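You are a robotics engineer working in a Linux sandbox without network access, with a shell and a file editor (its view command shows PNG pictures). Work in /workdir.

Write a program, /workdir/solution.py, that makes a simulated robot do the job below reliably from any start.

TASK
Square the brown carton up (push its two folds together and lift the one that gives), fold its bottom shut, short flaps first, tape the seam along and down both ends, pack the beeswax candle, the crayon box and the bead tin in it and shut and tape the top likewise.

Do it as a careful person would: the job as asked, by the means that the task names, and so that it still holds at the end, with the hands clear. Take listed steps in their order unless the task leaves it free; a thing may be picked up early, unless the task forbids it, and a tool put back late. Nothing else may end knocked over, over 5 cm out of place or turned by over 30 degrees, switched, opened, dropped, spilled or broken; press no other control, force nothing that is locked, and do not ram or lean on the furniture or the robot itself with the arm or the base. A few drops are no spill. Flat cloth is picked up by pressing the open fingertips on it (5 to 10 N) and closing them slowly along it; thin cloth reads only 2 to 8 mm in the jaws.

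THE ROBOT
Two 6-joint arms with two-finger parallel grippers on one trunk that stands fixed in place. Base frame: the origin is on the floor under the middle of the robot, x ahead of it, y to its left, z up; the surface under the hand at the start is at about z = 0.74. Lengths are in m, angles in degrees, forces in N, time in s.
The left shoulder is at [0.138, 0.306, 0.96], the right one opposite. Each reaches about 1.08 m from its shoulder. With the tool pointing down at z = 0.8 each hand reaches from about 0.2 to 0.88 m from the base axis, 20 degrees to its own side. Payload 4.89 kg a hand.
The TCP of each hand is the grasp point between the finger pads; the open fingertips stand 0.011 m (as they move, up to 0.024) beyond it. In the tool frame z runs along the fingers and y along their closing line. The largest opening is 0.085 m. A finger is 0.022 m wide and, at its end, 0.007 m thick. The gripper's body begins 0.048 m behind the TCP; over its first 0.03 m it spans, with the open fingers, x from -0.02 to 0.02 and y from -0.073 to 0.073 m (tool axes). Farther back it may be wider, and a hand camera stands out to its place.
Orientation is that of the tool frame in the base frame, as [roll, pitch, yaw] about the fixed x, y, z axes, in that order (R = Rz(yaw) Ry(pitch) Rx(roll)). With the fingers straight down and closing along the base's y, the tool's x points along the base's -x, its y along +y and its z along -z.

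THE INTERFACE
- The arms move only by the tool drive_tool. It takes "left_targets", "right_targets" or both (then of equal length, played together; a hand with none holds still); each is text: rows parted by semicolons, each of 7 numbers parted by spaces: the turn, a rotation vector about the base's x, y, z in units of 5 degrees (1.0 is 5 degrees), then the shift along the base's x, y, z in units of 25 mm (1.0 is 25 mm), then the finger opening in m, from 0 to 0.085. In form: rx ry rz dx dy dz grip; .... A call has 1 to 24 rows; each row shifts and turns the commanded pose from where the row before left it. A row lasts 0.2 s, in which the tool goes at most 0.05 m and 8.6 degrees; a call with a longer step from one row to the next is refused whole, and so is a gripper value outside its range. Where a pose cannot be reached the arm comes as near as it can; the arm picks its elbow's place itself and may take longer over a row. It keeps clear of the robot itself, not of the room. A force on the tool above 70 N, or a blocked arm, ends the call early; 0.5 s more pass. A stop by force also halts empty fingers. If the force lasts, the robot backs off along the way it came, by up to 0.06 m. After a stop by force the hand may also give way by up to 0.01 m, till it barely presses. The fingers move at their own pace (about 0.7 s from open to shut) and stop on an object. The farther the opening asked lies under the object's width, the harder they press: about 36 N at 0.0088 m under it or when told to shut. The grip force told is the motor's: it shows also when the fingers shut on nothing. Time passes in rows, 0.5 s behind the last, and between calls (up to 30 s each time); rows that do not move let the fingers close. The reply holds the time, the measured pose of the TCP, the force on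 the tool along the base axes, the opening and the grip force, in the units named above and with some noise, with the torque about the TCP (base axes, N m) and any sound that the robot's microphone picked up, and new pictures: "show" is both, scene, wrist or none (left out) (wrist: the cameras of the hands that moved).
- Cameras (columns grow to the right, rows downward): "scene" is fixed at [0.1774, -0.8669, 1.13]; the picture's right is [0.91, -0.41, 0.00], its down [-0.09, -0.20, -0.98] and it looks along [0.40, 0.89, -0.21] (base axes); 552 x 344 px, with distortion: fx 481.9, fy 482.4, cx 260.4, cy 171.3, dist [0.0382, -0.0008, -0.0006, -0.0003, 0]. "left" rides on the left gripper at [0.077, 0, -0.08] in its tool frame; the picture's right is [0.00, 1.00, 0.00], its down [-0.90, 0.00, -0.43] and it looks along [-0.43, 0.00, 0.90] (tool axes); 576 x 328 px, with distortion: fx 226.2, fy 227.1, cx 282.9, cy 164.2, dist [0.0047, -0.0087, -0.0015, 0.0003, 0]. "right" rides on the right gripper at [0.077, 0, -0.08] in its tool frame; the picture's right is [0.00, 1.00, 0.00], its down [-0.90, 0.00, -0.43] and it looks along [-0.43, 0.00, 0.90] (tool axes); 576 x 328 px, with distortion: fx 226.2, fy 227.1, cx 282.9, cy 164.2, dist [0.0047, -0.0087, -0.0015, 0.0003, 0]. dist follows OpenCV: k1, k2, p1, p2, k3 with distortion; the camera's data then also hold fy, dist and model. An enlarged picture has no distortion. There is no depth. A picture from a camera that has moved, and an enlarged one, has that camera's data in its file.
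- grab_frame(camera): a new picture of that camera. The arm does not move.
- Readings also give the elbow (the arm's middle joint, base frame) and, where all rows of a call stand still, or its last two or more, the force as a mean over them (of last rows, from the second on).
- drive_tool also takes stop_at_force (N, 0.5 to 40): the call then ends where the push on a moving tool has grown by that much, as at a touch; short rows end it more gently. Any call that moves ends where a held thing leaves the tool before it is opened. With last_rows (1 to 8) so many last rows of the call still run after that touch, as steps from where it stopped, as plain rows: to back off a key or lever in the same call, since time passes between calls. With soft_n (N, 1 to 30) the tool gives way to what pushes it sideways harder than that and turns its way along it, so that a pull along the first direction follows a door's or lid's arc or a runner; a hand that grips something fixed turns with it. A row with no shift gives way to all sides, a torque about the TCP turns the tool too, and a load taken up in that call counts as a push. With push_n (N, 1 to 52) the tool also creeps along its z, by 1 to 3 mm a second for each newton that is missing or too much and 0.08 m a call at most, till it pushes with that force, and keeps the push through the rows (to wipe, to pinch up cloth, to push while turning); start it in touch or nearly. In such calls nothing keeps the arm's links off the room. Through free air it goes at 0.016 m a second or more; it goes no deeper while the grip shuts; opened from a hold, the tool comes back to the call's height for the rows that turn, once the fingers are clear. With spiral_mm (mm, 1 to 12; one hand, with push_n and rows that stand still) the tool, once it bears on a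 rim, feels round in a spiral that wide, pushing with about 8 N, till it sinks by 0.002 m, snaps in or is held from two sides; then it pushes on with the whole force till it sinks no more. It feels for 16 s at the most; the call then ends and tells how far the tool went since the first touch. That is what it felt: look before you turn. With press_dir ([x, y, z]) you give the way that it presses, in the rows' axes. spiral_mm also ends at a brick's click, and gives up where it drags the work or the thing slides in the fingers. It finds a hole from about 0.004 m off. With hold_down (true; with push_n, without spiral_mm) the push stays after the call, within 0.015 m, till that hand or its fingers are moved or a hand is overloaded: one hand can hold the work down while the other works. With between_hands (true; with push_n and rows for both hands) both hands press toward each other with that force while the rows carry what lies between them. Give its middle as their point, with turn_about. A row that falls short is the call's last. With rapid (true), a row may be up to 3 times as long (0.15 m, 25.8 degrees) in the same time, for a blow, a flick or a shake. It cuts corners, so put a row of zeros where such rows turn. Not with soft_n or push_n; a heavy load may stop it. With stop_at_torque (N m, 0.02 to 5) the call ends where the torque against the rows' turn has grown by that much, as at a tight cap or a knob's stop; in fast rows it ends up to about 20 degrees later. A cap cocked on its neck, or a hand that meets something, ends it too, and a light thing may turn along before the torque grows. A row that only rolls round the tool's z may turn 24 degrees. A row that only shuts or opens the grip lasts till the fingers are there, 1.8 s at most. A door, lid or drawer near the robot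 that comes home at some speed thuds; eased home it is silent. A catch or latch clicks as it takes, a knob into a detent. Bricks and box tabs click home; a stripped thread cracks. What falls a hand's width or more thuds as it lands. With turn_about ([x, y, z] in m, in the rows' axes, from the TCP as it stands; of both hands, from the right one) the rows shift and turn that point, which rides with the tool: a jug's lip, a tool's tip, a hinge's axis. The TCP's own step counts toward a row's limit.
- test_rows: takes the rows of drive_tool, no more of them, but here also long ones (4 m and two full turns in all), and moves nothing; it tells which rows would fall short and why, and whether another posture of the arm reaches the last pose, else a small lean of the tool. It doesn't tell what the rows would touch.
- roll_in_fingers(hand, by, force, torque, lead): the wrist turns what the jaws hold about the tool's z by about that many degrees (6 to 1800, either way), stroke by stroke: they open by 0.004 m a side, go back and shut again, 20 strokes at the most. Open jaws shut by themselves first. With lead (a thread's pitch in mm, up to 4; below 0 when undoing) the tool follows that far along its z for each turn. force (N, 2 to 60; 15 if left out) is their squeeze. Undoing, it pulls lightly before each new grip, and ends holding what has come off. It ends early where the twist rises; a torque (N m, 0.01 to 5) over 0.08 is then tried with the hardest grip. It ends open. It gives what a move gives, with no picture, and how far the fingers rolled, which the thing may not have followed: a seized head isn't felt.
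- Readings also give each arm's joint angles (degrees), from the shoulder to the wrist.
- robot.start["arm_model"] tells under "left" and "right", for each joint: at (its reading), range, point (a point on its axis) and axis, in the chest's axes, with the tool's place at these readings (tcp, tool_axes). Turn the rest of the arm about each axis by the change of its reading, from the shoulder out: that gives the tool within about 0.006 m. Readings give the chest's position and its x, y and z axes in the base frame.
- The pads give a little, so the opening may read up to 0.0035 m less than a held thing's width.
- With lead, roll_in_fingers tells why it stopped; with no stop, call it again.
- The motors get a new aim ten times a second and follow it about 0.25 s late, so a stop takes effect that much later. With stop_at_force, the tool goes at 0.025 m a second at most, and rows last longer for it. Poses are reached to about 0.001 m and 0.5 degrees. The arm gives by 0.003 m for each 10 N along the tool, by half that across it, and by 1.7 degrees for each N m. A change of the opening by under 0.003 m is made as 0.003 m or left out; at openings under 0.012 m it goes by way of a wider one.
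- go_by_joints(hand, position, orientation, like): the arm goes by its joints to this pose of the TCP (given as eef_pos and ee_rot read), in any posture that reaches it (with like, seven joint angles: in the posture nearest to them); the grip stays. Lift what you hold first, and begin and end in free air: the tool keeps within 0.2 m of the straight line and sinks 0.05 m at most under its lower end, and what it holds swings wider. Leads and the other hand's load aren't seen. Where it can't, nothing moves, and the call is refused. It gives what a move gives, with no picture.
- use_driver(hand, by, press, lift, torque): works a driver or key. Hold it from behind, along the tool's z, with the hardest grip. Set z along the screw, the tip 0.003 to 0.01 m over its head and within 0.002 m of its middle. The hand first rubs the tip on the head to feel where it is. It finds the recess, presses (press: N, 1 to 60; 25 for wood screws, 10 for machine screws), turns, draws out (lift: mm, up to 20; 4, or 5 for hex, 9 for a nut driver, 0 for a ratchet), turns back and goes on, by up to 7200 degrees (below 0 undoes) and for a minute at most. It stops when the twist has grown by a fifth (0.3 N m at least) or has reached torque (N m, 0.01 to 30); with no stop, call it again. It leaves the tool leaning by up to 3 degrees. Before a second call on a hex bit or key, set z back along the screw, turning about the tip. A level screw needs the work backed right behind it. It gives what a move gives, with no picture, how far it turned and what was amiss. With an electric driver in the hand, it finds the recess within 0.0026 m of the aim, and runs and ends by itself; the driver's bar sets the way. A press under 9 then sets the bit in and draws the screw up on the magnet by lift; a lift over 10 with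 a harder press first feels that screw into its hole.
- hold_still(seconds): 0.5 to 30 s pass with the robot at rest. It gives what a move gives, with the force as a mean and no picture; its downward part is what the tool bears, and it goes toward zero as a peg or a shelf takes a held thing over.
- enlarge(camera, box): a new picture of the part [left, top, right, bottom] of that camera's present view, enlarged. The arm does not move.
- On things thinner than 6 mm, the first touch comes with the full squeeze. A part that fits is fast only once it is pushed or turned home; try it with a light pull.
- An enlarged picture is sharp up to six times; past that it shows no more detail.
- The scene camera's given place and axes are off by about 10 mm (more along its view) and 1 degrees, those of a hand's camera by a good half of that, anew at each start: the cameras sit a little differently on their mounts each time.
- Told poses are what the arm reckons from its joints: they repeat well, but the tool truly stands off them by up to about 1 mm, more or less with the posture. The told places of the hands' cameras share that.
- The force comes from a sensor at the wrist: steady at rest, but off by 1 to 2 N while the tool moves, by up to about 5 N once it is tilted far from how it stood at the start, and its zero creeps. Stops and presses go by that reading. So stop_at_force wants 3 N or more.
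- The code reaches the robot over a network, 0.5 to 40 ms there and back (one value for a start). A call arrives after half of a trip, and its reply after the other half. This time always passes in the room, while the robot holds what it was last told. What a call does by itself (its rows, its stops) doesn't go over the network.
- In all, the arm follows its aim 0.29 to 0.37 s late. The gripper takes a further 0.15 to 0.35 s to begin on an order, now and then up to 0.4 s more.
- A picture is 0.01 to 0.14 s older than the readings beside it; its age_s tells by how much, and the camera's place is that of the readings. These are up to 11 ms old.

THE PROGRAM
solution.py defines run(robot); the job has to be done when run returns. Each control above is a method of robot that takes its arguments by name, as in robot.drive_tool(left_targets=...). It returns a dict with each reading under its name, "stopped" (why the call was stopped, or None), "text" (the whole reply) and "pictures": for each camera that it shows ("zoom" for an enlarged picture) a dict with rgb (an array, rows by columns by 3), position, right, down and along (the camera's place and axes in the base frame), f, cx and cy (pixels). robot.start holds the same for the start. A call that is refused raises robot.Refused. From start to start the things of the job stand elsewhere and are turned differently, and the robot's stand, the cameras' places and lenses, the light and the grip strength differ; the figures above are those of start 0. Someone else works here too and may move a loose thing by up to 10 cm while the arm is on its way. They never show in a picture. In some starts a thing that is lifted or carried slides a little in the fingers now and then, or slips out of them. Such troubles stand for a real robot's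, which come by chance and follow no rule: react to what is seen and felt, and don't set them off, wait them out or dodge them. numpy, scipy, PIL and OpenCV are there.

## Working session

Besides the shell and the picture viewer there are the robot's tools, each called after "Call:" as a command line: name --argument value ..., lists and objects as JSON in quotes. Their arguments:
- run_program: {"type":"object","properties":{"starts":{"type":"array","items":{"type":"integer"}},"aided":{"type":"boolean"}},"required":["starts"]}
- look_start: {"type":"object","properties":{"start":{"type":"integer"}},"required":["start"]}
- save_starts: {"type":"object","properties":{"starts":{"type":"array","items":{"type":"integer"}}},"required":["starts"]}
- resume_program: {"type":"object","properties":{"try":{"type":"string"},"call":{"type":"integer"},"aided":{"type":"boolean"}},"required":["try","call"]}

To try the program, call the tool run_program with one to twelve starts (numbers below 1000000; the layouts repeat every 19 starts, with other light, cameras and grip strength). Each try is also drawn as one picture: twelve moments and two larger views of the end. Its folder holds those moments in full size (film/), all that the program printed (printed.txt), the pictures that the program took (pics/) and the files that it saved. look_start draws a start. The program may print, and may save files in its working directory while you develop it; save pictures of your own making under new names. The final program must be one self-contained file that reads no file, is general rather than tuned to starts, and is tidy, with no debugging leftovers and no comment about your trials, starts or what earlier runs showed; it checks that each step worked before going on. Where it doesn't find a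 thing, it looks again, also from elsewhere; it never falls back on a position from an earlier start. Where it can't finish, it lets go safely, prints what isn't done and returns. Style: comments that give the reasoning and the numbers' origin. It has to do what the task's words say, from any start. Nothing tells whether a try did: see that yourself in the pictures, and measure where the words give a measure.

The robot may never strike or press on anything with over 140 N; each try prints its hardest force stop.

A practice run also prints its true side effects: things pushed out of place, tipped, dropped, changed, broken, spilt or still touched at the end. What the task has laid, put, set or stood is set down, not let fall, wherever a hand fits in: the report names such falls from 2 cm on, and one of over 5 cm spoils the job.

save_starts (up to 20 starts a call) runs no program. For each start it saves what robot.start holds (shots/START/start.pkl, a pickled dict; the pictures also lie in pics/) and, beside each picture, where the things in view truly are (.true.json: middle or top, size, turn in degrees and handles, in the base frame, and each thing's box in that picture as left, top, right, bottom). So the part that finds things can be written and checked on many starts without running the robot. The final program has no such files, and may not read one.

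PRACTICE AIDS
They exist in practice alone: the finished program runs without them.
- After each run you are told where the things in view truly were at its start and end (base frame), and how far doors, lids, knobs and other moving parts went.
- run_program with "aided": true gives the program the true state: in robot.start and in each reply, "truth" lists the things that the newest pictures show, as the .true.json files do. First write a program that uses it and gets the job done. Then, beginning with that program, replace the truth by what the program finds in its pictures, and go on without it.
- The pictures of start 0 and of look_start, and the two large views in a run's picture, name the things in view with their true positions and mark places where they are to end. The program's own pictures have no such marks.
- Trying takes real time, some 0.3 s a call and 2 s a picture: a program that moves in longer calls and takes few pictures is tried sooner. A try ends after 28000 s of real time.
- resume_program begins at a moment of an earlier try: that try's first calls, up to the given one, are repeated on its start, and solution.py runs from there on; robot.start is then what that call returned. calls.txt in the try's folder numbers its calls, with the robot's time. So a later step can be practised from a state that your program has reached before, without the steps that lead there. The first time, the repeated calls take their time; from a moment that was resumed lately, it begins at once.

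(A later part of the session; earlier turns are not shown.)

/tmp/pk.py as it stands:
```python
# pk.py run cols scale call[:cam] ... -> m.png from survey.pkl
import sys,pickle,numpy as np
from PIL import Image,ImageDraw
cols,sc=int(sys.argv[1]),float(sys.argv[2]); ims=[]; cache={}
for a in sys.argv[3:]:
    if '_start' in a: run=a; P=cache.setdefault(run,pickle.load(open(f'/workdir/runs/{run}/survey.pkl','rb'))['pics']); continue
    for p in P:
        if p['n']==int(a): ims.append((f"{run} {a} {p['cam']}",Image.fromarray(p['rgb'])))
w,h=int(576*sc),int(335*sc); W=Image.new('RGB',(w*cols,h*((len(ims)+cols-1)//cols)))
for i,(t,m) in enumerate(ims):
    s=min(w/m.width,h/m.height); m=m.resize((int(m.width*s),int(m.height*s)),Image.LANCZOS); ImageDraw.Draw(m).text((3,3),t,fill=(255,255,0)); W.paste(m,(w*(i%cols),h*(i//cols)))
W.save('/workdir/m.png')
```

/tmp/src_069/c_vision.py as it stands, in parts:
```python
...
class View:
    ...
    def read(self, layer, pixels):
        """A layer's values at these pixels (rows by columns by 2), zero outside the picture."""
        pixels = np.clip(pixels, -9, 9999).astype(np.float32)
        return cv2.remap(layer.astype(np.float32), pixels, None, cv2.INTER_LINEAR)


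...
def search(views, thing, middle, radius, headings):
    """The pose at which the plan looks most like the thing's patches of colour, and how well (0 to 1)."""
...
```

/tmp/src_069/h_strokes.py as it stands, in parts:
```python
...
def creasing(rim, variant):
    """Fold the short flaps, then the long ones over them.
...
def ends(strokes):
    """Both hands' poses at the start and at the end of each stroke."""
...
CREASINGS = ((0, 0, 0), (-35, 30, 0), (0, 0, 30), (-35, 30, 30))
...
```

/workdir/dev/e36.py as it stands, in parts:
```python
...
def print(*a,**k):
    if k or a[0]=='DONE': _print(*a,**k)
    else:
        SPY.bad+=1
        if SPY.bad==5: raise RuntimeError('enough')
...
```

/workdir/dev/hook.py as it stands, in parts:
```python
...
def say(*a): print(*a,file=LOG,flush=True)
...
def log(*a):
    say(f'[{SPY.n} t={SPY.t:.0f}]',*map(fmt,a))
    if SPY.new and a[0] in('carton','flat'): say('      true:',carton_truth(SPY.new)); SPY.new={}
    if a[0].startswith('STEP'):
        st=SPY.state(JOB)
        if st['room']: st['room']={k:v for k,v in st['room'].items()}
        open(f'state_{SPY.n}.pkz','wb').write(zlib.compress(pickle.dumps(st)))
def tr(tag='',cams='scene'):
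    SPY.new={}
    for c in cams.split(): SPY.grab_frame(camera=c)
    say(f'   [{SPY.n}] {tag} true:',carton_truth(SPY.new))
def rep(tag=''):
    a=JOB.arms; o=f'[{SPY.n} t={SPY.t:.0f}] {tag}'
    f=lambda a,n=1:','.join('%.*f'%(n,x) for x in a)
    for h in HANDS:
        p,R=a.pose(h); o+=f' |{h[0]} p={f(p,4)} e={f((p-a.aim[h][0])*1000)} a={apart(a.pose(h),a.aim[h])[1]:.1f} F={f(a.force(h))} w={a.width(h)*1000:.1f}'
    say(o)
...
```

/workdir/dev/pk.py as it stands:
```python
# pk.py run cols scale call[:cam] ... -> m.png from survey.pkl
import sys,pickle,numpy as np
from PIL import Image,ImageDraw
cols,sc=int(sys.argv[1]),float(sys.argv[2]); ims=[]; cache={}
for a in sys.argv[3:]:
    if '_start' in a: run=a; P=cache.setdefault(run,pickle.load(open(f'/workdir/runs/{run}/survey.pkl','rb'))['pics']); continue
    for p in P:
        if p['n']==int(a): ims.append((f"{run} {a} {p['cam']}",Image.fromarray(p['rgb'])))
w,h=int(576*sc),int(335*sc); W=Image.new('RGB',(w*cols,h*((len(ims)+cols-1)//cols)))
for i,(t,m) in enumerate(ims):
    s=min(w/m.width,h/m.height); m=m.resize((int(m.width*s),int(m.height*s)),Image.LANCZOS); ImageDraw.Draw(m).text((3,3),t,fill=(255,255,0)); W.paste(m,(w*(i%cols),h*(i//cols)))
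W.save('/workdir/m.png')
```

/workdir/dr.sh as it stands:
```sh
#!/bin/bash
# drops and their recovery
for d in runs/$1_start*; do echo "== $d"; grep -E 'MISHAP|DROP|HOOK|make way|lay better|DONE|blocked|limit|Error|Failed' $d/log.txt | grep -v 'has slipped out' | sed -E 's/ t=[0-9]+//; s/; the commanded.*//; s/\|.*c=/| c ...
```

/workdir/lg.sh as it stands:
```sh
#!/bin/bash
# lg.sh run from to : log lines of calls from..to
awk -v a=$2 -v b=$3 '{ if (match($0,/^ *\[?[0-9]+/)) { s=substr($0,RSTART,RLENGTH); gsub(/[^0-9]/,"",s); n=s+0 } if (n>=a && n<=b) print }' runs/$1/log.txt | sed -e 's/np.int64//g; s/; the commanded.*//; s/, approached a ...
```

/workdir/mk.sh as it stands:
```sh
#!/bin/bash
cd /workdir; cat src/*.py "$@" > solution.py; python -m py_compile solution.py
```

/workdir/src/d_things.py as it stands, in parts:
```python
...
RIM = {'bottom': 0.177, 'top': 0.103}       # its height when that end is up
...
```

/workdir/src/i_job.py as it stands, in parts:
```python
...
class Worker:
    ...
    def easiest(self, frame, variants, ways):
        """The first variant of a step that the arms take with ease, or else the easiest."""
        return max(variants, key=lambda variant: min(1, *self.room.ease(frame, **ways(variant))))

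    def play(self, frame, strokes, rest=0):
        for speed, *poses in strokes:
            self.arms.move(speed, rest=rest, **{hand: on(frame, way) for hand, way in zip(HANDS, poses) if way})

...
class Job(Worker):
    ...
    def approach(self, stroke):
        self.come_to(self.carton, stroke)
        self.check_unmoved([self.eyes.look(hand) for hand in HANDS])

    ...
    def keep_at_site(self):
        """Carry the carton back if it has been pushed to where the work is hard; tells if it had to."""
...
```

Call:
run_program --starts '[201,202,203,204,205,206,207,208]' --aided true

```text
start 201: the program ran to its end; ended at 347 s after 204 calls; force stops 0; side effects: parcel gun on the floor; picture: runs/072_start201/film.png
truly, at the start (base frame, m): brown carton middle [0.67, 0.192, 0.742], turned -86.0 degrees; beeswax candle middle [0.58, 0.535, 0.765], turned -142.0 degrees; brown carton inside top [0.625, 0.189, 0.818], turned -86.0 degrees; crayon box middle [0.634, 0.466, 0.763], turned -142.0 degrees; bead tin middle [0.689, 0.397, 0.763], turned -142.0 degrees; red project board middle [0.634, 0.466, 0.744], turned -142.0 degrees; brown carton back bottom flap middle [0.592, 0.036, 0.751], turned to 0.0 degrees (shut 90.0, open 0.0); brown carton right bottom flap middle [0.599, 0.001, 0.744], turned to -0.0 degrees (shut 90.0, open 0.0); brown carton front bottom flap middle [0.581, 0.185, 0.742], turned to 0.0 degrees (shut 90.0, open 0.0); brown carton left bottom flap middle [0.583, 0.221, 0.748], turned to 0.0 degrees (shut 90.0, open 0.0); brown carton back wall middle [0.681, 0.042, 0.751], turned to 178.0 degrees (shut 90.0, open 0.0); brown carton right wall middle [0.684, 0.007, 0.744], turned to 2.0 degrees (shut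 90.0, open 0.0); brown carton left wall middle [0.667, 0.227, 0.748], turned to 2.0 degrees (shut 90.0, open 0.0); brown carton back top flap middle [0.77, 0.049, 0.751], turned to -0.1 degrees (shut 90.0, open 0.0); blue tape gun middle [0.613, -0.218, 0.769], turned -2.0 degrees; brown carton right top flap middle [0.768, 0.014, 0.744], turned to -0.0 degrees (shut 90.0, open 0.0)
truly, at the end (base frame, m): brown carton middle [0.577, 0.199, 0.866], turned -176.0 degrees; beeswax candle middle [0.58, 0.535, 0.765], turned -142.0 degrees; brown carton inside top [0.582, 0.122, 0.911], turned -176.0 degrees; crayon box middle [0.634, 0.466, 0.763], turned -142.0 degrees; bead tin middle [0.689, 0.397, 0.763], turned -142.0 degrees; red project board middle [0.634, 0.466, 0.744], turned -142.0 degrees
truly, parts that move: brown carton back bottom flap turns from 90 (shut) to 0 (open) degrees: 0 at the start, -1.5 to 90 on the way, 89.8 at the end; brown carton right bottom flap turns from 90 (shut) to 0 (open) degrees: -0 at the start, -0 to 100.2 on the way, 89.7 at the end; brown carton front bottom flap turns from 90 (shut) to 0 (open) degrees: 0 at the start, 0 to 90 on the way, 90 at the end; brown carton left bottom flap turns from 90 (shut) to 0 (open) degrees: 0 at the start, 0 to 96.4 on the way, 89.7 at the end; brown carton back wall turns from 90 (shut) to 0 (open) degrees: 178 at the start, 45 to 178 on the way, 92.6 at the end; brown carton right wall turns from 90 (shut) to 0 (open) degrees: 2 at the start, 2 to 135.1 on the way, 87.4 at the end; brown carton left wall turns from 90 (shut) to 0 (open) degrees: 2 at the start, 2 to 135.1 on the way, 87.4 at the end; brown carton back top flap turns from 90 (shut) to 0 (open) degrees: -0.1 at the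 start, -0.6 to 3.5 on the way, 0.7 at the end

start 202: the program ran to its end; ended at 872 s after 488 calls; force stops 0; side effects: none; picture: runs/072_start202/film.png
truly, at the start (base frame, m): brown carton middle [0.552, 0.066, 0.742], turned -73.0 degrees; beeswax candle middle [0.5, 0.478, 0.765], turned -137.0 degrees; brown carton inside top [0.51, 0.053, 0.818], turned -73.0 degrees; crayon box middle [0.559, 0.413, 0.763], turned -137.0 degrees; bead tin middle [0.619, 0.348, 0.763], turned -137.0 degrees; brown carton left wall middle [0.542, 0.1, 0.748], turned to 2.0 degrees (shut 90.0, open 0.0); brown carton back wall middle [0.596, -0.077, 0.751], turned to 178.0 degrees (shut 90.0, open 0.0); brown carton front bottom flap middle [0.467, 0.041, 0.742], turned to 0.0 degrees (shut 90.0, open 0.0); brown carton left bottom flap middle [0.461, 0.075, 0.748], turned to 0.0 degrees (shut 90.0, open 0.0); brown carton front top flap middle [0.637, 0.092, 0.742], turned to 0.0 degrees (shut 90.0, open 0.0); brown carton left top flap middle [0.623, 0.125, 0.748], turned to 0.0 degrees (shut 90.0, open 0.0); brown carton back bottom flap middle [0.511, -0.103, 0.751], turned to 0.0 degrees (shut 90.0, open 0.0); brown carton back top flap middle [0.681, -0.051, 0.751], turned to 0.0 degrees (shut 90.0, open 0.0); red project board middle [0.559, 0.413, 0.744], turned -137.0 degrees; blue tape gun middle [0.615, -0.254, 0.769], turned 5.0 degrees; leaflet middle [0.878, 0.19, 0.873], turned -70.0 degrees
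truly, at the end (base frame, m): brown carton middle [0.601, 0.15, 0.792], turned -10.0 degrees; red project board middle [0.559, 0.413, 0.744], turned -137.0 degrees; pink t-shirt middle [0.761, -0.457, 0.772], its own corners (two of the hem, then the upper outer ends) [[0.659, -0.484, 0.742], [0.748, -0.499, 0.741], [0.834, -0.529, 0.743], [0.723, -0.364, 0.741]], the middle of its top edge [0.857, -0.423, 0.749], 23% lying open; blue tape gun middle [0.616, -0.254, 0.769], turned 5.0 degrees
truly, parts that move: brown carton left wall turns from 90 (shut) to 0 (open) degrees: 2 at the start, 2 to 135.1 on the way, 89.9 at the end; brown carton back wall turns from 90 (shut) to 0 (open) degrees: 178 at the start, 45 to 178 on the way, 90.1 at the end; brown carton front bottom flap turns from 90 (shut) to 0 (open) degrees: 0 at the start, 0 to 90.2 on the way, 90 at the end; brown carton left bottom flap turns from 90 (shut) to 0 (open) degrees: 0 at the start, 0 to 97.2 on the way, 89.7 at the end; brown carton front top flap turns from 90 (shut) to 0 (open) degrees: 0 at the start, -6.7 to 90.2 on the way, 90.1 at the end; brown carton left top flap turns from 90 (shut) to 0 (open) degrees: 0 at the start, 0 to 100 on the way, 89.8 at the end; brown carton back bottom flap turns from 90 (shut) to 0 (open) degrees: 0 at the start, 0 to 90.1 on the way, 90 at the end; brown carton back top flap turns from 90 (shut) to 0 (open) degrees: 0 at the start, 0 to 90 on the way, 89.7 at the end
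DONE

start 203: the program ran to its end; ended at 775 s after 423 calls; force stops 0; side effects: none; picture: runs/072_start203/film.png
truly, at the start (base frame, m): beeswax candle middle [1.005, 0.036, 0.765], turned -9.0 degrees; brown carton inside top [0.753, -0.064, 0.818], turned -124.0 degrees; crayon box middle [1.018, 0.123, 0.763], turned -9.0 degrees; bead tin middle [1.031, 0.21, 0.763], turned -9.0 degrees; brown carton back bottom flap middle [0.633, -0.164, 0.751], turned to 0.0 degrees (shut 90.0, open 0.0); brown carton right bottom flap middle [0.617, -0.196, 0.744], turned to -0.0 degrees (shut 90.0, open 0.0); blue tape gun middle [0.545, -0.357, 0.769], turned -46.0 degrees; brown carton back wall middle [0.707, -0.213, 0.751], turned to 178.0 degrees (shut 90.0, open 0.0); brown carton front bottom flap middle [0.716, -0.039, 0.742], turned to 0.0 degrees (shut 90.0, open 0.0); brown carton back top flap middle [0.781, -0.262, 0.751], turned to 0.0 degrees (shut 90.0, open 0.0); brown carton left bottom flap middle [0.739, -0.012, 0.748], turned to 0.0 degrees (shut 90.0, open 0.0); brown carton left wall middle [0.809, -0.059, 0.748], turned to 2.0 degrees (shut 90.0, open 0.0)
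truly, at the end (base frame, m): brown carton middle [0.738, -0.031, 0.792], turned -4.0 degrees; pink t-shirt middle [0.533, -0.614, 0.772], its own corners (two of the hem, then the upper outer ends) [[0.442, -0.561, 0.742], [0.495, -0.634, 0.741], [0.533, -0.716, 0.743], [0.572, -0.521, 0.741]], the middle of its top edge [0.625, -0.658, 0.749], 23% lying open; blue tape gun middle [0.544, -0.359, 0.769], turned -47.0 degrees
truly, parts that move: brown carton back bottom flap turns from 90 (shut) to 0 (open) degrees: 0 at the start, 0 to 90 on the way, 90 at the end; brown carton right bottom flap turns from 90 (shut) to 0 (open) degrees: -0 at the start, -0 to 99.5 on the way, 89.7 at the end; brown carton back wall turns from 90 (shut) to 0 (open) degrees: 178 at the start, 45 to 178 on the way, 92.2 at the end; brown carton front bottom flap turns from 90 (shut) to 0 (open) degrees: 0 at the start, 0 to 90.1 on the way, 90 at the end; brown carton back top flap turns from 90 (shut) to 0 (open) degrees: 0 at the start, 0 to 90.3 on the way, 90 at the end; brown carton left bottom flap turns from 90 (shut) to 0 (open) degrees: 0 at the start, 0 to 96.7 on the way, 89.7 at the end; brown carton left wall turns from 90 (shut) to 0 (open) degrees: 2 at the start, 2 to 135.1 on the way, 87.8 at the end; brown carton left top flap turns from 90 (shut) to 0 (open) degrees: 0 at the start, 0 to 100 on the way, 89.9 at the end
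DONE

start 204: the program ran to its end; ended at 651 s after 359 calls; force stops 0; side effects: none; picture: runs/072_start204/film.png
truly, at the start (base frame, m): brown carton middle [0.712, 0.116, 0.742], turned -90.0 degrees; beeswax candle middle [0.802, 0.424, 0.765], turned 101.0 degrees; brown carton inside top [0.667, 0.115, 0.818], turned -90.0 degrees; crayon box middle [0.716, 0.407, 0.763], turned 101.0 degrees; bead tin middle [0.63, 0.39, 0.763], turned 101.0 degrees; brown carton back bottom flap middle [0.624, -0.035, 0.751], turned to 0.0 degrees (shut 90.0, open 0.0); brown carton right bottom flap middle [0.628, -0.07, 0.744], turned to -0.0 degrees (shut 90.0, open 0.0); red project board middle [0.716, 0.407, 0.744], turned 101.0 degrees; brown carton back wall middle [0.713, -0.034, 0.751], turned to 178.0 degrees (shut 90.0, open 0.0); brown carton front bottom flap middle [0.623, 0.115, 0.742], turned to 0.0 degrees (shut 90.0, open 0.0); brown carton right wall middle [0.713, -0.07, 0.744], turned to 2.0 degrees (shut 90.0, open 0.0); brown carton left bottom flap middle [0.627, 0.15, 0.748], turned to 0.0 degrees (shut 90.0, open 0.0); brown carton left wall middle [0.712, 0.151, 0.748], turned to 2.0 degrees (shut 90.0, open 0.0); brown carton back top flap middle [0.802, -0.034, 0.751], turned to 0.0 degrees (shut 90.0, open 0.0); brown carton right top flap middle [0.798, -0.069, 0.744], turned to -0.0 degrees (shut 90.0, open 0.0); blue tape gun middle [0.669, -0.248, 0.769], turned -11.0 degrees
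truly, at the end (base frame, m): brown carton middle [0.649, 0.162, 0.792], turned -5.0 degrees
truly, parts that move: brown carton back bottom flap turns from 90 (shut) to 0 (open) degrees: 0 at the start, 0 to 90.3 on the way, 90 at the end; brown carton right bottom flap turns from 90 (shut) to 0 (open) degrees: -0 at the start, -0 to 99.8 on the way, 89.7 at the end; brown carton back wall turns from 90 (shut) to 0 (open) degrees: 178 at the start, 45 to 178 on the way, 92 at the end; brown carton front bottom flap turns from 90 (shut) to 0 (open) degrees: 0 at the start, 0 to 90.3 on the way, 90 at the end; brown carton right wall turns from 90 (shut) to 0 (open) degrees: 2 at the start, 2 to 135.1 on the way, 88 at the end; brown carton left bottom flap turns from 90 (shut) to 0 (open) degrees: 0 at the start, 0 to 96.4 on the way, 89.7 at the end; brown carton left wall turns from 90 (shut) to 0 (open) degrees: 2 at the start, 2 to 135.1 on the way, 88 at the end; brown carton back top flap turns from 90 (shut) to 0 (open) degrees: 0 at the start, 0 to 90 on the way, 89.7 at the end
DONE

start 205: the program ran to its end; ended at 1302 s after 731 calls; force stops 0; side effects: none; picture: runs/072_start205/film.png
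truly, at the start (base frame, m): brown carton middle [0.606, 0.086, 0.742], turned -85.0 degrees; beeswax candle middle [0.538, 0.277, 0.765], turned 0.0 degrees; brown carton inside top [0.562, 0.082, 0.819], turned -85.0 degrees; crayon box middle [0.537, 0.365, 0.763], turned 0.0 degrees; bead tin middle [0.537, 0.453, 0.763], turned 0.0 degrees; brown carton back bottom flap middle [0.53, -0.071, 0.751], turned to 0.0 degrees (shut 90.0, open 0.0); brown carton back wall middle [0.619, -0.063, 0.751], turned to 178.0 degrees (shut 90.0, open 0.0); brown carton right bottom flap middle [0.537, -0.105, 0.744], turned to -0.0 degrees (shut 90.0, open 0.0); brown carton front bottom flap middle [0.518, 0.079, 0.742], turned to -0.0 degrees (shut 90.0, open 0.0); brown carton left bottom flap middle [0.519, 0.114, 0.748], turned to 0.0 degrees (shut 90.0, open 0.0); brown carton back top flap middle [0.707, -0.056, 0.751], turned to 0.0 degrees (shut 90.0, open 0.0); brown carton left wall middle [0.603, 0.121, 0.748], turned to 2.0 degrees (shut 90.0, open 0.0); red project board middle [0.537, 0.365, 0.744], turned 0.0 degrees; brown carton front top flap middle [0.695, 0.094, 0.742], turned to -0.0 degrees (shut 90.0, open 0.0); brown carton left top flap middle [0.688, 0.128, 0.748], turned to 0.0 degrees (shut 90.0, open 0.0); blue tape gun middle [0.605, -0.23, 0.769], turned -13.0 degrees
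truly, at the end (base frame, m): brown carton middle [0.601, 0.191, 0.792], turned -2.0 degrees; pink t-shirt middle [0.761, -0.457, 0.772], its own corners (two of the hem, then the upper outer ends) [[0.659, -0.484, 0.742], [0.748, -0.499, 0.741], [0.834, -0.529, 0.743], [0.723, -0.364, 0.741]], the middle of its top edge [0.857, -0.423, 0.749], 23% lying open; blue tape gun middle [0.607, -0.23, 0.769], turned -13.0 degrees; red project board middle [0.542, 0.36, 0.744], turned 1.0 degrees
truly, parts that move: brown carton back bottom flap turns from 90 (shut) to 0 (open) degrees: 0 at the start, 0 to 90 on the way, 90 at the end; brown carton back wall turns from 90 (shut) to 0 (open) degrees: 178 at the start, 45 to 178 on the way, 90.2 at the end; brown carton right bottom flap turns from 90 (shut) to 0 (open) degrees: -0 at the start, -0 to 100 on the way, 89.7 at the end; brown carton front bottom flap turns from 90 (shut) to 0 (open) degrees: -0 at the start, -0 to 90.1 on the way, 90 at the end; brown carton left bottom flap turns from 90 (shut) to 0 (open) degrees: 0 at the start, 0 to 96.2 on the way, 89.7 at the end; brown carton back top flap turns from 90 (shut) to 0 (open) degrees: 0 at the start, 0 to 90 on the way, 89.7 at the end; brown carton left wall turns from 90 (shut) to 0 (open) degrees: 2 at the start, 2 to 135.1 on the way, 89.8 at the end; brown carton front top flap turns from 90 (shut) to 0 (open) degrees: -0 at the start, -1.5 to 90.1 on the way, 90.1 at the end
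DONE

start 206: the program ran to its end; ended at 899 s after 488 calls; force stops 0; side effects: none; picture: runs/072_start206/film.png
truly, at the start (base frame, m): brown carton middle [0.619, 0.198, 0.742], turned -116.0 degrees; beeswax candle middle [0.66, 0.566, 0.765], turned 126.0 degrees; brown carton inside top [0.579, 0.218, 0.818], turned -116.0 degrees; crayon box middle [0.589, 0.515, 0.763], turned 126.0 degrees; bead tin middle [0.517, 0.463, 0.763], turned 126.0 degrees; brown carton back bottom flap middle [0.473, 0.103, 0.751], turned to 0.0 degrees (shut 90.0, open 0.0); brown carton right bottom flap middle [0.461, 0.069, 0.744], turned to -0.0 degrees (shut 90.0, open 0.0); brown carton back wall middle [0.553, 0.063, 0.751], turned to 178.0 degrees (shut 90.0, open 0.0); brown carton back top flap middle [0.633, 0.024, 0.751], turned to 0.0 degrees (shut 90.0, open 0.0); brown carton front bottom flap middle [0.539, 0.237, 0.742], turned to 0.0 degrees (shut 90.0, open 0.0); brown carton left bottom flap middle [0.558, 0.267, 0.748], turned to 0.0 degrees (shut 90.0, open 0.0); brown carton left wall middle [0.634, 0.229, 0.748], turned to 2.0 degrees (shut 90.0, open 0.0); red project board middle [0.589, 0.515, 0.744], turned 126.0 degrees; blue tape gun middle [0.59, -0.158, 0.769], turned -9.0 degrees; brown carton front top flap middle [0.699, 0.159, 0.742], turned to 0.0 degrees (shut 90.0, open 0.0); brown carton left top flap middle [0.711, 0.192, 0.748], turned to 0.0 degrees (shut 90.0, open 0.0)
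truly, at the end (base frame, m): brown carton middle [0.561, 0.251, 0.792], turned 2.0 degrees; red project board middle [0.589, 0.515, 0.744], turned 126.0 degrees; pink t-shirt middle [0.761, -0.357, 0.772], its own corners (two of the hem, then the upper outer ends) [[0.659, -0.384, 0.742], [0.748, -0.399, 0.741], [0.833, -0.429, 0.743], [0.723, -0.264, 0.741]], the middle of its top edge [0.857, -0.323, 0.749], 23% lying open; blue tape gun middle [0.59, -0.159, 0.769], turned -10.0 degrees
truly, parts that move: brown carton back bottom flap turns from 90 (shut) to 0 (open) degrees: 0 at the start, -1 to 90 on the way, 90 at the end; brown carton right bottom flap turns from 90 (shut) to 0 (open) degrees: -0 at the start, -0 to 99.9 on the way, 89.7 at the end; brown carton back wall turns from 90 (shut) to 0 (open) degrees: 178 at the start, 45.4 to 178 on the way, 92.6 at the end; brown carton back top flap turns from 90 (shut) to 0 (open) degrees: 0 at the start, 0 to 90.3 on the way, 89.9 at the end; brown carton front bottom flap turns from 90 (shut) to 0 (open) degrees: 0 at the start, -0.2 to 90.1 on the way, 90 at the end; brown carton left bottom flap turns from 90 (shut) to 0 (open) degrees: 0 at the start, 0 to 96.7 on the way, 89.7 at the end; brown carton left wall turns from 90 (shut) to 0 (open) degrees: 2 at the start, 2 to 134.6 on the way, 87.4 at the end; brown carton front top flap turns from 90 (shut) to 0 (open) degrees: 0 at the start, -0.6 to 90.3 on the way, 90.3 at the end
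DONE

start 207: the program ran to its end; ended at 543 s after 320 calls; force stops 5, the hardest at 106 N; side effects: parcel left top is still touched; parcel right top is still touched; picture: runs/072_start207/film.png
truly, at the start (base frame, m): brown carton middle [0.666, 0.17, 0.742], turned -103.0 degrees; beeswax candle middle [0.583, 0.392, 0.765], turned -63.0 degrees; brown carton inside top [0.623, 0.18, 0.818], turned -103.0 degrees; crayon box middle [0.661, 0.432, 0.763], turned -63.0 degrees; bead tin middle [0.74, 0.472, 0.763], turned -63.0 degrees; red project board middle [0.661, 0.432, 0.744], turned -63.0 degrees; brown carton back bottom flap middle [0.547, 0.043, 0.751], turned to 0.0 degrees (shut 90.0, open 0.0); brown carton right bottom flap middle [0.543, 0.008, 0.744], turned to -0.0 degrees (shut 90.0, open 0.0); brown carton back wall middle [0.634, 0.024, 0.751], turned to 178.0 degrees (shut 90.0, open 0.0); brown carton back top flap middle [0.72, 0.005, 0.751], turned to 0.0 degrees (shut 90.0, open 0.0); blue tape gun middle [0.713, -0.176, 0.769], turned 6.0 degrees; brown carton front bottom flap middle [0.58, 0.19, 0.742], turned to 0.0 degrees (shut 90.0, open 0.0); brown carton left bottom flap middle [0.591, 0.223, 0.748], turned to 0.0 degrees (shut 90.0, open 0.0); brown carton left wall middle [0.674, 0.204, 0.748], turned to 2.0 degrees (shut 90.0, open 0.0); brown carton front top flap middle [0.753, 0.151, 0.742], turned to 0.0 degrees (shut 90.0, open 0.0); brown carton left top flap middle [0.757, 0.186, 0.748], turned to 0.0 degrees (shut 90.0, open 0.0)
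truly, at the end (base frame, m): brown carton middle [0.645, 0.164, 0.793], turned -11.0 degrees; beeswax candle middle [0.709, 0.073, 0.766], turned -104.0 degrees; brown carton inside top [0.631, 0.089, 0.749], turned -11.0 degrees; crayon box middle [0.574, 0.1, 0.763], turned 169.0 degrees; bead tin middle [0.649, 0.085, 0.761], turned 8.0 degrees; brown carton left top flap middle [0.524, 0.11, 0.877], turned to 2.4 degrees (shut 90.0, open 0.0); brown carton right top flap middle [0.74, 0.067, 0.879], turned to 2.4 degrees (shut 90.0, open 0.0); brown carton back top flap middle [0.619, 0.013, 0.882], turned to 0.1 degrees (shut 90.0, open 0.0); brown carton front top flap middle [0.644, 0.161, 0.882], turned to 4.1 degrees (shut 90.0, open 0.0); brown carton right wall middle [0.742, 0.067, 0.794], turned to 88.3 degrees (shut 90.0, open 0.0); brown carton left wall middle [0.523, 0.11, 0.792], turned to 88.3 degrees (shut 90.0, open 0.0); brown carton back wall middle [0.62, 0.013, 0.793], turned to 91.7 degrees (shut 90.0, open 0.0); brown carton right bottom flap middle [0.705, 0.073, 0.747], turned to 89.7 degrees (shut 90.0, open 0.0); brown carton back bottom flap middle [0.628, 0.05, 0.742], turned to 89.9 degrees (shut 90.0, open 0.0); brown carton left bottom flap middle [0.561, 0.104, 0.746], turned to 89.7 degrees (shut 90.0, open 0.0); brown carton front bottom flap middle [0.638, 0.127, 0.743], turned to 90.0 degrees (shut 90.0, open 0.0)
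truly, parts that move: brown carton back bottom flap turns from 90 (shut) to 0 (open) degrees: 0 at the start, 0 to 90.3 on the way, 89.9 at the end; brown carton right bottom flap turns from 90 (shut) to 0 (open) degrees: -0 at the start, -0 to 99.1 on the way, 89.7 at the end; brown carton back wall turns from 90 (shut) to 0 (open) degrees: 178 at the start, 45 to 178 on the way, 91.7 at the end; brown carton back top flap turns from 90 (shut) to 0 (open) degrees: 0 at the start, -1.7 to 4.5 on the way, 0.1 at the end; brown carton front bottom flap turns from 90 (shut) to 0 (open) degrees: 0 at the start, 0 to 90.3 on the way, 90 at the end; brown carton left bottom flap turns from 90 (shut) to 0 (open) degrees: 0 at the start, 0 to 96.2 on the way, 89.7 at the end; brown carton left wall turns from 90 (shut) to 0 (open) degrees: 2 at the start, 2 to 135.1 on the way, 88.3 at the end; brown carton front top flap turns from 90 (shut) to 0 (open) degrees: 0 at the start, -0.4 to 7.4 on the way, 4.1 at the end

start 208: the program ran to its end; ended at 756 s after 425 calls; force stops 0; side effects: none; picture: runs/072_start208/film.png
truly, at the start (base frame, m): brown carton middle [0.677, 0.108, 0.742], turned -58.0 degrees; beeswax candle middle [0.529, 0.498, 0.765], turned -171.0 degrees; brown carton inside top [0.639, 0.085, 0.818], turned -58.0 degrees; crayon box middle [0.542, 0.411, 0.763], turned -171.0 degrees; bead tin middle [0.555, 0.324, 0.763], turned -171.0 degrees; red project board middle [0.542, 0.411, 0.744], turned -171.0 degrees; brown carton left bottom flap middle [0.586, 0.093, 0.748], turned to 0.0 degrees (shut 90.0, open 0.0); brown carton front bottom flap middle [0.602, 0.061, 0.742], turned to 0.0 degrees (shut 90.0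, open 0.0); brown carton back bottom flap middle [0.682, -0.066, 0.751], turned to 0.0 degrees (shut 90.0, open 0.0); brown carton left wall middle [0.658, 0.138, 0.748], turned to 2.0 degrees (shut 90.0, open 0.0); brown carton right bottom flap middle [0.704, -0.093, 0.744], turned to -0.0 degrees (shut 90.0, open 0.0); brown carton back wall middle [0.757, -0.018, 0.751], turned to 178.0 degrees (shut 90.0, open 0.0); brown carton left top flap middle [0.73, 0.183, 0.748], turned to 0.0 degrees (shut 90.0, open 0.0); brown carton right wall middle [0.776, -0.048, 0.744], turned to 2.0 degrees (shut 90.0, open 0.0); blue tape gun middle [0.637, -0.218, 0.769], turned -15.0 degrees; brown carton front top flap middle [0.752, 0.156, 0.742], turned to 0.0 degrees (shut 90.0, open 0.0)
truly, at the end (base frame, m): brown carton middle [0.635, 0.177, 0.792], turned -8.0 degrees; red project board middle [0.542, 0.411, 0.744], turned -171.0 degrees; pink t-shirt middle [0.811, -0.457, 0.772], its own corners (two of the hem, then the upper outer ends) [[0.709, -0.484, 0.742], [0.798, -0.499, 0.741], [0.884, -0.529, 0.743], [0.773, -0.364, 0.741]], the middle of its top edge [0.907, -0.423, 0.749], 23% lying open
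truly, parts that move: brown carton left bottom flap turns from 90 (shut) to 0 (open) degrees: 0 at the start, 0 to 96.4 on the way, 89.7 at the end; brown carton front bottom flap turns from 90 (shut) to 0 (open) degrees: 0 at the start, 0 to 90.1 on the way, 90 at the end; brown carton back bottom flap turns from 90 (shut) to 0 (open) degrees: 0 at the start, 0 to 90 on the way, 90 at the end; brown carton left wall turns from 90 (shut) to 0 (open) degrees: 2 at the start, 2 to 135.1 on the way, 87.4 at the end; brown carton right bottom flap turns from 90 (shut) to 0 (open) degrees: -0 at the start, -0 to 99.4 on the way, 89.7 at the end; brown carton back wall turns from 90 (shut) to 0 (open) degrees: 178 at the start, 45 to 178 on the way, 92.6 at the end; brown carton left top flap turns from 90 (shut) to 0 (open) degrees: 0 at the start, 0 to 99.3 on the way, 89.8 at the end; brown carton right wall turns from 90 (shut) to 0 (open) degrees: 2 at the start, 2 to 135.1 on the way, 87.4 at the end
DONE
```

```bash
cd /workdir && ./dr.sh 071; ./dr.sh 072
```

```text
== runs/071_start200
[96] DROP at [ .75 -.02  1.06] -> [.85 .04 .78] -112.0 90 | =90 leftT=0 leftW=88 rightB=90 rightT=0 rightW=88 ;[110] lay better 2 .7l;[114] ! the tape gun is not where it was seen;[124] lay better 2 .5l;[143] lay better 2 4.4r
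[155] DROP at [ .62 -.22  1.05] -> [.62 -.00 .76] -3.0 176 | c=[.60 .2 .86] yaw=178.0;[168] lay better 1 -1.3r;[168] make way [.62 .18 -1.85] 2.48 .10;[186] lay better 1 1.0r;[205] lay better 2 4.9r
[515] DROP at [ .49 -.12  .91] -> [.50 -.11 .76] -69.0 0 | c=[.62 .15 .79] yaw=.0;[555] DONE;
== runs/072_start201
[128] DROP at [ .39 -.05  .94] -> None None None | c=[.57 .19 .86] yaw=-176.0;[159] ! back after taping the bottom the tape gun is not to be seen;[174] ! back after taping the bottom the tape gun is not to be seen;[189] ! back after taping the bottom the tape gun is not to be seen;<run_path>.Failed: the tape gun is not to be seen;RuntimeError: enough;
== runs/072_start202
HOOKED
[166] DROP at [ .56 -.28  .81] -> [.6 -.25 .76] 2.0 0 | c=[.60 .15 .86] yaw=17.0
[366] DROP at [ .45 -.14  .89] -> [.44 -.10 .76] -67.0 0 | c=[.6 .15 .79] yaw=-1.0
[449] DROP at [ .48 -.18  .86] -> [.47 -.11 .76] -27.0 0 | c=[.60 .15 .79] yaw=-1.0;[488] DONE;
== runs/072_start203
[383] DROP at [ .5  -.25  .92] -> [.50 -.25 .76] -78.0 0 | c=[.73 -.03 .79] yaw=-4.0;[423] DONE;
== runs/072_start204
[319] DROP at [ .58 -.23  .82] -> [.61 -.20 .76] -13.0 0 | c=[.64 .16 .79] yaw=-5.0;[359] DONE;
== runs/072_start205
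[106] DROP at [ .64 -.1   1.  ] -> [.60 -.00 .78] -22.0 90 | c=[.59 .21 .86] yaw=178.0;[119] lay better 2 -1.3r;[119] make way [.59 .13 -1.84] 2.42 .03;[137] lay better 2 -1.3r;[137] make way [.59 .13 -1.50] 2.41 .04;[155] lay better 2 -1.3r;[155] make way [.59 .13 -1.39] 2.41 .04;[173] lay better 2 -1.3r;[173] make way [.59 .13 -1.03] 2.41 .04;[191] lay better 2 -1.3r;[191] make way [.59 .14 -.93] 2.41 .04;[209] lay better 2 -1.3r;[209] make way [.59 .14 -.57] 2.40 .04;[227] lay better 2 -1.3r;[227] make way [.59 .14 -.39] 2.40 .04;[242] ! the tape gun does not lie so that it can be taken;[252] lay better 2 -1.3r;[252] make way [.59 .14 .11] 2.39 .04;[270] lay better 2 -1.3r;[270] make way [.59 .14 .23] 2.39 .04;[288] lay better 2 -1.3r;[288] make way [.59 .14 .50] 2.39 .04;[306] lay better 2 -1.3r;[306] make way [.59 .14 .94] 2.38 .04;[324] lay better 2 -1.3r;[324] make way [.60 .16 1.36] 2.40 .06;[342] lay better 2 -.2r;[342] make way [.60 .16 1.12] 2.40 .06;[360] lay better 2 .0r;[360] make way [.60 .16 1.01] 2.41 .06;[375] ! the tape gun does not lie so that it can be taken;[385] lay better 2 .3r
[691] DROP at [ .49 -.16  .86] -> [.49 -.10 .76] -28.0 0 | c=[.60 .19 .79] yaw=-2.0;[731] DONE;
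== runs/072_start206
[122] DROP at [ .51 -.14  .82] -> [.51 -.09 .76] -12.0 0 | c=[.55 .24 .86] yaw=-168.0;[286] ! the tape gun does not sit in the fingers as it should;HOOKED
[323] DROP at [.7  .16 .98] -> [.73 .14 .9] -52.0 78 | c=[.56 .25 .79] yaw=1.0;[351] ! the tape does not catch;[488] DONE;
== runs/072_start207
    272 stopped in row 8 (left hand): the force on the tool passed its limit at 106 N (the readings are from;[272] MISHAP fold the top stopped in row 8 (left hand): the force on the tool passed its limit at 106 N (the r;    284 stopped in row 7 (left hand): the force on the tool passed its limit at 104 N (the readings are from;[284] MISHAP fold the top stopped in row 7 (left hand): the force on the tool passed its limit at 104 N (the r;    296 stopped in row 7 (left hand): the force on the tool passed its limit at 94 N (the readings are from ;[296] MISHAP fold the top stopped in row 7 (left hand): the force on the tool passed its limit at 94 N (the re;    308 stopped in row 7 (left hand): the force on the tool passed its limit at 94 N (the readings are from ;[308] MISHAP fold the top stopped in row 7 (left hand): the force on the tool passed its limit at 94 N (the re;    320 stopped in row 7 (left hand): the force on the tool passed its limit at 91 N (the readings are from ;<run_path>.Failed: stopped in row 7 (left hand): the force on the tool passed its limit at 91 N (the readings ;RuntimeError: enough;
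== runs/072_start208
HOOKED
[164] DROP at [ .44 -.06  .93] -> [.47 -.04 .90] -17.0 90 | c=[.63 .17 .86] yaw=176.0
[386] DROP at [ .54 -.18  .83] -> [.55 -.14 .76] -18.0 0 | c=[.63 .17 .79] yaw=-8.0;[425] DONE;
```

```bash
cd /workdir && ./lg.sh 072_start207 255 290 230 | grep -v measure; grep -E 'site ease' runs/072_start207/log.txt; grep -nE '^ *(27[0-3]|28[34])\b' runs/072_start207/calls.txt | cut -c1-300; python dev/pk.py 2 1 072_start207 268 269 270 271
```

```text
[256 t=466] unmoved top open [0.0236, 0.0001, -0.1075] 0.5887 0.8255
    258 stopped in row 11 (left hand): the force on the tool changed by as much as was asked
[259 t=473] lowered True [0.0001, -0.0002, -0.0025]
[264 t=479] recognise bead tin [[[0.6471, 0.1142, 0.0, 0.0023], 0.8727], [[0.6449, 0.1141, 57.2068, 0.006], 0.7234]]
[267 t=482] carton top open [0.6286, 0.1135, -0.8019, -1.8715, 3.2041, -0.901, -0.3566, -0.747] 0.7842
      true: backB=90 backT=0 backW=92 frontB=90 frontT=4 leftB=90 leftT=0 leftW=88 rightB=90 rightT=0 rightW=88 c=[0.626, 0.189, 0.792] yaw=-1.0 tilt=90
[267 t=482] STEP fold the top
[267 t=482] keep 1.3158 1.3158
[270 t=485] unmoved top open [0.0021, -0.0002, -0.1764] 0.6103 0.6166
    272 stopped in row 8 (left hand): the force on the tool passed its limit at 106 N (the readings are from
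[272 t=488] MISHAP fold the top stopped in row 8 (left hand): the force on the tool passed its limit at 106 N (the readings are from after the stop)
[279 t=496] carton top open [0.6289, 0.1087, -3.1103, -1.8105, 3.1081, -0.8229, 1.2798, 0.7632] 0.7813
      true: backB=90 backT=0 backW=92 frontB=90 frontT=4 leftB=90 leftT=1 leftW=88 rightB=90 rightT=1 rightW=88 c=[0.63, 0.184, 0.792] yaw=-3.0 tilt=90
[279 t=496] keep 1.1547 1.3158
[282 t=499] unmoved top open [0.0027, -0.0003, -0.1364] 0.6042 0.6065
    284 stopped in row 7 (left hand): the force on the tool passed its limit at 104 N (the readings are from
[284 t=502] MISHAP fold the top stopped in row 7 (left hand): the force on the tool passed its limit at 104 N (the readings are from after the stop)
[14 t=15] site ease 1.386 [0.6303, 0.1179, 0.0]
[14 t=15] site ease 1.3158 [0.6273, 0.1129, 0.0]
270:270 485.1 s grab_frame
271:271 486.6 s drive_tool
272:272 488.5 s drive_tool
273:273 489.8 s drive_tool
283:283 500.4 s drive_tool
284:284 502.3 s drive_tool
```

View /workdir/runs/072_start207/film.png

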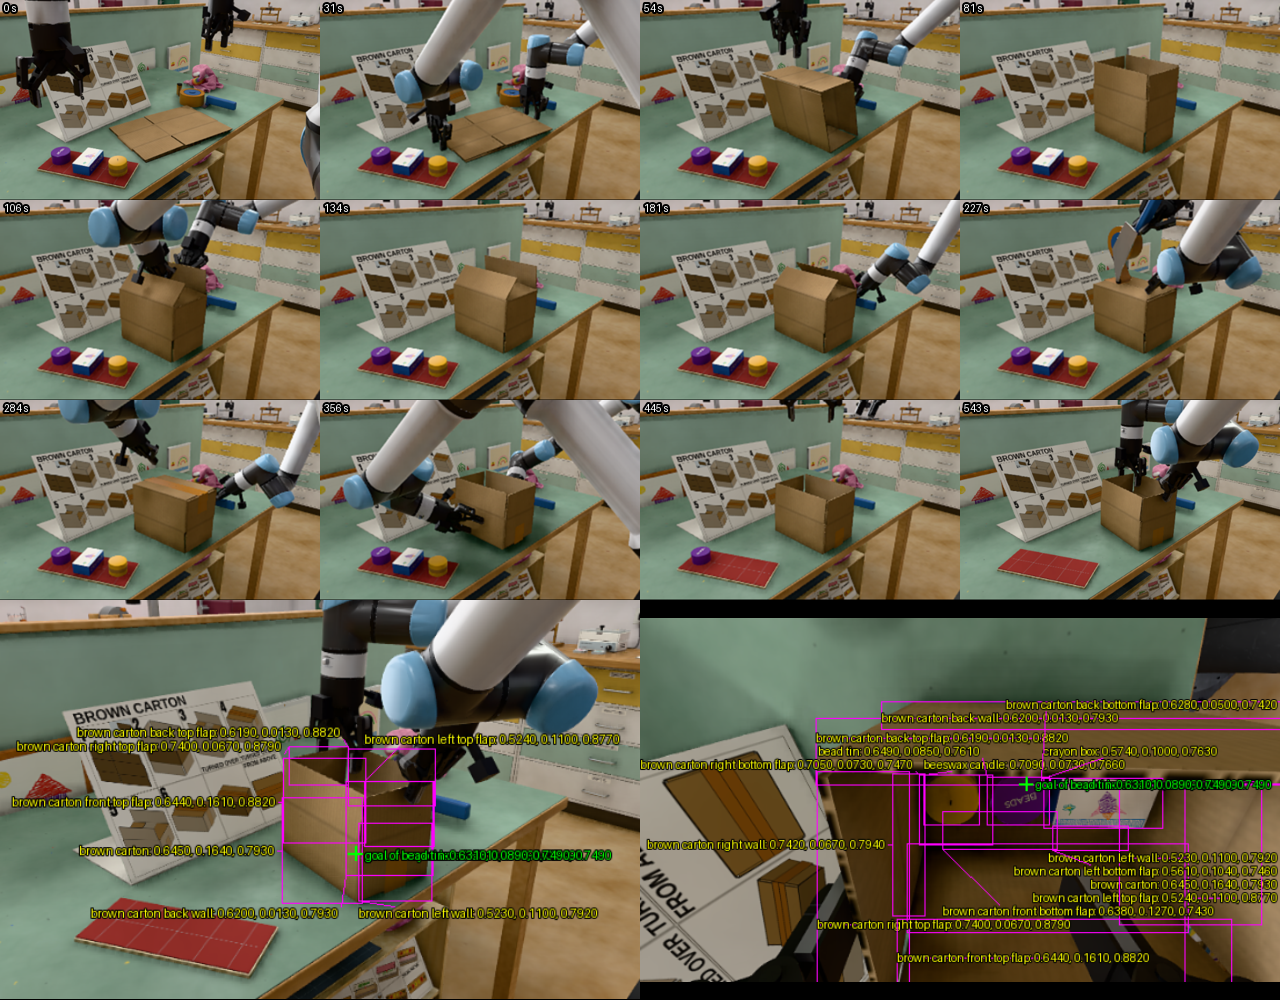

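```bash
cd /workdir && grep -A1 -E 'carton (top|on its|bottom open)' runs/072_start207/log.txt | grep -v '^--' | paste - - | sed -E 's/t=[0-9]+//; s/\[0\.[0-9]+, [-0-9.]+, [-0-9.]+,//; s/(\.[0-9])[0-9]+/\1/g; s/c=.*//; s/ +/ /g; s/back|front|left|right/\U&/g; s/(BACK|FRONT|LEFT|RIGHT)[BW]=[-0-9]+ //g' | head -12
echo; echo "long flap angles at the last 'top open'/'bottom open' before folding:"; python - <<'EOF'
import glob,re,collections
C=collections.Counter(); M=[]
for f in sorted(glob.glob('/workdir/runs/0[5-7]*_start*/log.txt')):
    L=open(f).read().split('\n'); last=None
    for i,l in enumerate(L):
        m=re.search(r'carton (top|bottom) open \[(.*)\]',l)
        if m and 'true' in L[i+1]:
            e=m[1][0].upper(); v=[float(x) for x in m[2].split(',')]
            t=[re.search(k+e+r'=(-?\d+)',L[i+1]) for k in('front','back')]
            if all(t): last=(e,int(t[0][1]),int(t[1][1]),round(v[4],1),round(v[5],1),round(v[3],1),f[14:27])
        if 'STEP fold' in l and last: C[last[:3]]+=1; M.append(last); last=None
print(sorted(C.items()))
print([m for m in M if max(m[1:3])>=3])
import numpy as np
for e in 'TB':
    d=np.array([m[3:5] for m in M if m[0]==e and max(m[1:3])<2]); print(e,d.mean(0),d.std(0),d.max(0))
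EOF
```

```text
[45 ] carton bottom open 1.7, -1.1, -1.2, -0.6, -0.3] 0.8	 true: BACKT=0 FRONTT=0 LEFTT=0 
[60 ] carton bottom open 1.9, 16.8, 8.5, 6.3, -5.1] 0.6	 true: BACKT=-0 FRONTT=3 LEFTT=0 RIGHTT=0 
[63 ] carton bottom open 1.8, 1.4, 9.0, 6.2, -3.3] 0.6	 true: 
[75 ] carton bottom open 1.5, -1.5, 7.1, 5.7, -1.3] 0.6	 true: BACKT=-0 FRONTT=3 LEFTT=0 
[185 ] carton on its end -1.6] 0.7	 true: BACKT=0 FRONTT=5 LEFTT=0 RIGHTT=0 
[198 ] carton top open -1.8, 4.0, -0.6, -0.3, -0.0] 0.8	 true: BACKT=0 FRONTT=5 LEFTT=0 RIGHTT=0 
[221 ] carton top open -1.8, 3.8, -0.8, -0.4, -0.7] 0.7	 true: BACKT=0 FRONTT=5 LEFTT=0 RIGHTT=0 
[244 ] carton top open -1.7, 2.9, -1.0, -0.3, -0.6] 0.7	 true: BACKT=0 FRONTT=4 LEFTT=0 RIGHTT=0 
[267 ] carton top open -1.8, 3.2, -0.9, -0.3, -0.7] 0.7	 true: BACKT=0 FRONTT=4 LEFTT=0 RIGHTT=0 
[279 ] carton top open -1.8, 3.1, -0.8, 1.2, 0.7] 0.7	 true: BACKT=0 FRONTT=4 LEFTT=1 RIGHTT=1 
[291 ] carton top open -1.7, 3.4, -0.7, 1.3, 0.8] 0.7	 true: BACKT=0 FRONTT=4 LEFTT=1 RIGHTT=1 
[303 ] carton top open -1.9, 3.2, -1.2, 1.2, 0.7] 0.7	 true: BACKT=0 FRONTT=4 LEFTT=1 RIGHTT=2 

long flap angles at the last 'top open'/'bottom open' before folding:
[(('B', 0, 0), 66), (('B', 1, 0), 3), (('T', 1, 0), 20), (('T', 1, 1), 29), (('T', 1, 2), 1), (('T', 4, 0), 1)]
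[('T', 4, 0, 3.2, -0.9, -1.9, '072_start207/')]
T [1.00612245 0.16734694] [0.60149751 0.51602395] [2.5 1.2]
B [ 0.10434783 -0.75217391] [0.75247125 0.61681949] [2.3 0.4]
```

```bash
cd /workdir && ./lg.sh 072_start207 40 100 200 | grep -v 'measure\|keep'; grep -nE 'true:' runs/072_start207/log.txt | sed -n 3,5p | cut -c1-200
```

```text
[45 t=81] carton bottom open [0.6276, 0.1132, 1.1051, 1.7899, -1.1006, -1.273, -0.6125, -0.317] 0.8263
      true: backB=0 backT=0 backW=92 frontB=-0 frontT=0 leftB=0 leftT=0 leftW=88 rightB=0 rightW=88 c=[0.627, 0.188, 0.866] yaw=-179.0 tilt=90
[45 t=81] STEP fold the bottom
[48 t=84] unmoved bottom open [0.0017, -0.0002, -0.0359] 0.7384 0.7459
[60 t=110] carton bottom open [0.622, 0.1774, 1.4545, 1.9428, 16.8386, 8.5, 6.361, -5.1344] 0.682
      true: backB=8 backT=-0 backW=92 frontB=46 frontT=3 leftB=88 leftT=0 leftW=88 rightB=85 rightT=0 rightW=88 c=[0.621, 0.254, 0.866] yaw=-179.0 tilt=90
[63 t=111] carton bottom open [0.6223, 0.1773, 1.5299, 1.8237, 1.4976, 9.0588, 6.2702, -3.3301] 0.6443
      true: backB=8 backW=92 frontB=46 leftB=88 leftW=88 rightB=85 rightW=88 c=[0.621, 0.254, 0.866] yaw=-179.0 tilt=90
[63 t=111] slope 0.0 [0.6273, 0.1129, 0.0]
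[66 t=117] unmoved bottom open [-0.0057, 0.0002, -0.3985] 0.2884 0.2446
[68 t=121] squeeze [9.1021, 8.9102]
[75 t=134] carton bottom open [0.627, 0.1124, 0.1754, 1.5656, -1.5354, 7.1592, 5.7601, -1.3721] 0.698
      true: backB=8 backT=-0 backW=92 frontB=43 frontT=3 leftB=88 leftT=0 leftW=88 rightB=84 rightW=88 c=[0.628, 0.189, 0.866] yaw=-180.0 tilt=90
[78 t=136] unmoved bottom open [-0.0013, 0.0004, -0.3528] 0.5688 0.5326
[90 t=161] carton bottom folded [0.6262, 0.1162, 0.1693, 1.3518, 49.0758, 42.439, 86.8592, 86.6675] 0.7463
      true: backB=41 backT=0 backW=92 frontB=50 frontT=6 leftB=88 leftT=0 leftW=88 rightB=88 rightT=0 rightW=88 c=[0.627, 0.192, 0.866] yaw=-180.0 tilt=90
[90 t=161] STEP tape the bottom
drop after 1.5169299112134698
[93 t=167] recognise tape gun [[[0.7148, -0.1759, 5.6494], 0.9911], [[0.5199, -0.1947, -173.9121], 0.423], [[0.7105, -0.1869, 5.9696], 0.5231], [[0.6578, -0.2086, 11.9051], 0.3293]]
[93 t=167] place for gun right [0.7147, -0.1755, 5.68] [0.0, 0.0, 0.0] 1.8657 1.8657
[99 t=178] gripped tape gun 0.0218
20:      true: backB=0 backT=0 backW=92 frontB=-0 frontT=0 leftB=0 leftT=0 leftW=88 rightB=0 rightW=88 c=[0.627, 0.188, 0.866] yaw=-179.0 tilt=90
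25:      true: backB=8 backT=-0 backW=92 frontB=46 frontT=3 leftB=88 leftT=0 leftW=88 rightB=85 rightT=0 rightW=88 c=[0.621, 0.254, 0.866] yaw=-179.0 tilt=90
28:      true: backB=8 backW=92 frontB=46 leftB=88 leftW=88 rightB=85 rightW=88 c=[0.621, 0.254, 0.866] yaw=-179.0 tilt=90
```

```bash
cd /workdir && cat res.sh; cat > dev/e39.py <<'EOF'
def main(job):
    end='bottom'; job.keep_at_site()
    v=job.easiest(job.carton, CREASINGS, lambda v: ends(creasing(RIM[end], v))); say('variant',v)
    strokes=creasing(RIM[end],v); job.approach(strokes[0])
    for k,s in enumerate(strokes):
        if k in (4,6,7):
            for i in range(max(len(s[1]),len(s[2]))):
                job.play(job.carton,[(s[0],s[1][i:i+1],s[2][i:i+1])]); tr(f'{k}.{i}'); rep()
        else:
            job.play(job.carton,[s]); tr(str(k)); rep()
EOF
cat > dev/e40.py <<'EOF'
def main(job):
    end='bottom'; job.keep_at_site()
    v=job.easiest(job.carton, CREASINGS, lambda v: ends(creasing(RIM[end], v))); say('variant',v)
    strokes=creasing(RIM[end],v); job.approach(strokes[0])
    for k,s in enumerate(strokes):
        job.play(job.carton,[s]); rep(str(k)); tr(str(k))
EOF
./res.sh 072_start207 45 - dev/e40.py
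```

```text
#!/bin/bash
# res.sh try call [statefile|-] experiment.py : builds solution.py for a resume
cd /workdir
python - "$@" > dev/_state.py <<'PY'
import sys,pickle,zlib,base64,glob,os
t,n,f=sys.argv[1:4]
if f=='-':
    c=[(int(p.split('_')[-1][:-4]),p) for p in glob.glob(f'runs/{t}/state_*.pkz')]; c=[x for x in c if x[0]<=int(n)]
    f=max(c)[1] if c else f'runs/{t}/survey.pkl'
if f.endswith('pkz'): b=open(f,'rb').read()
else:
    d=pickle.load(open(f,'rb')); b=zlib.compress(pickle.dumps({k:d[k] for k in('job','room','cams')}))
print(f'FIRST={n}\nSTATE="{base64.b64encode(b).decode()}"'); print('state from',f,file=sys.stderr)
PY
./mk.sh dev/hook.py dev/_state.py "${@:4}"state from runs/072_start207/state_45.pkz
```

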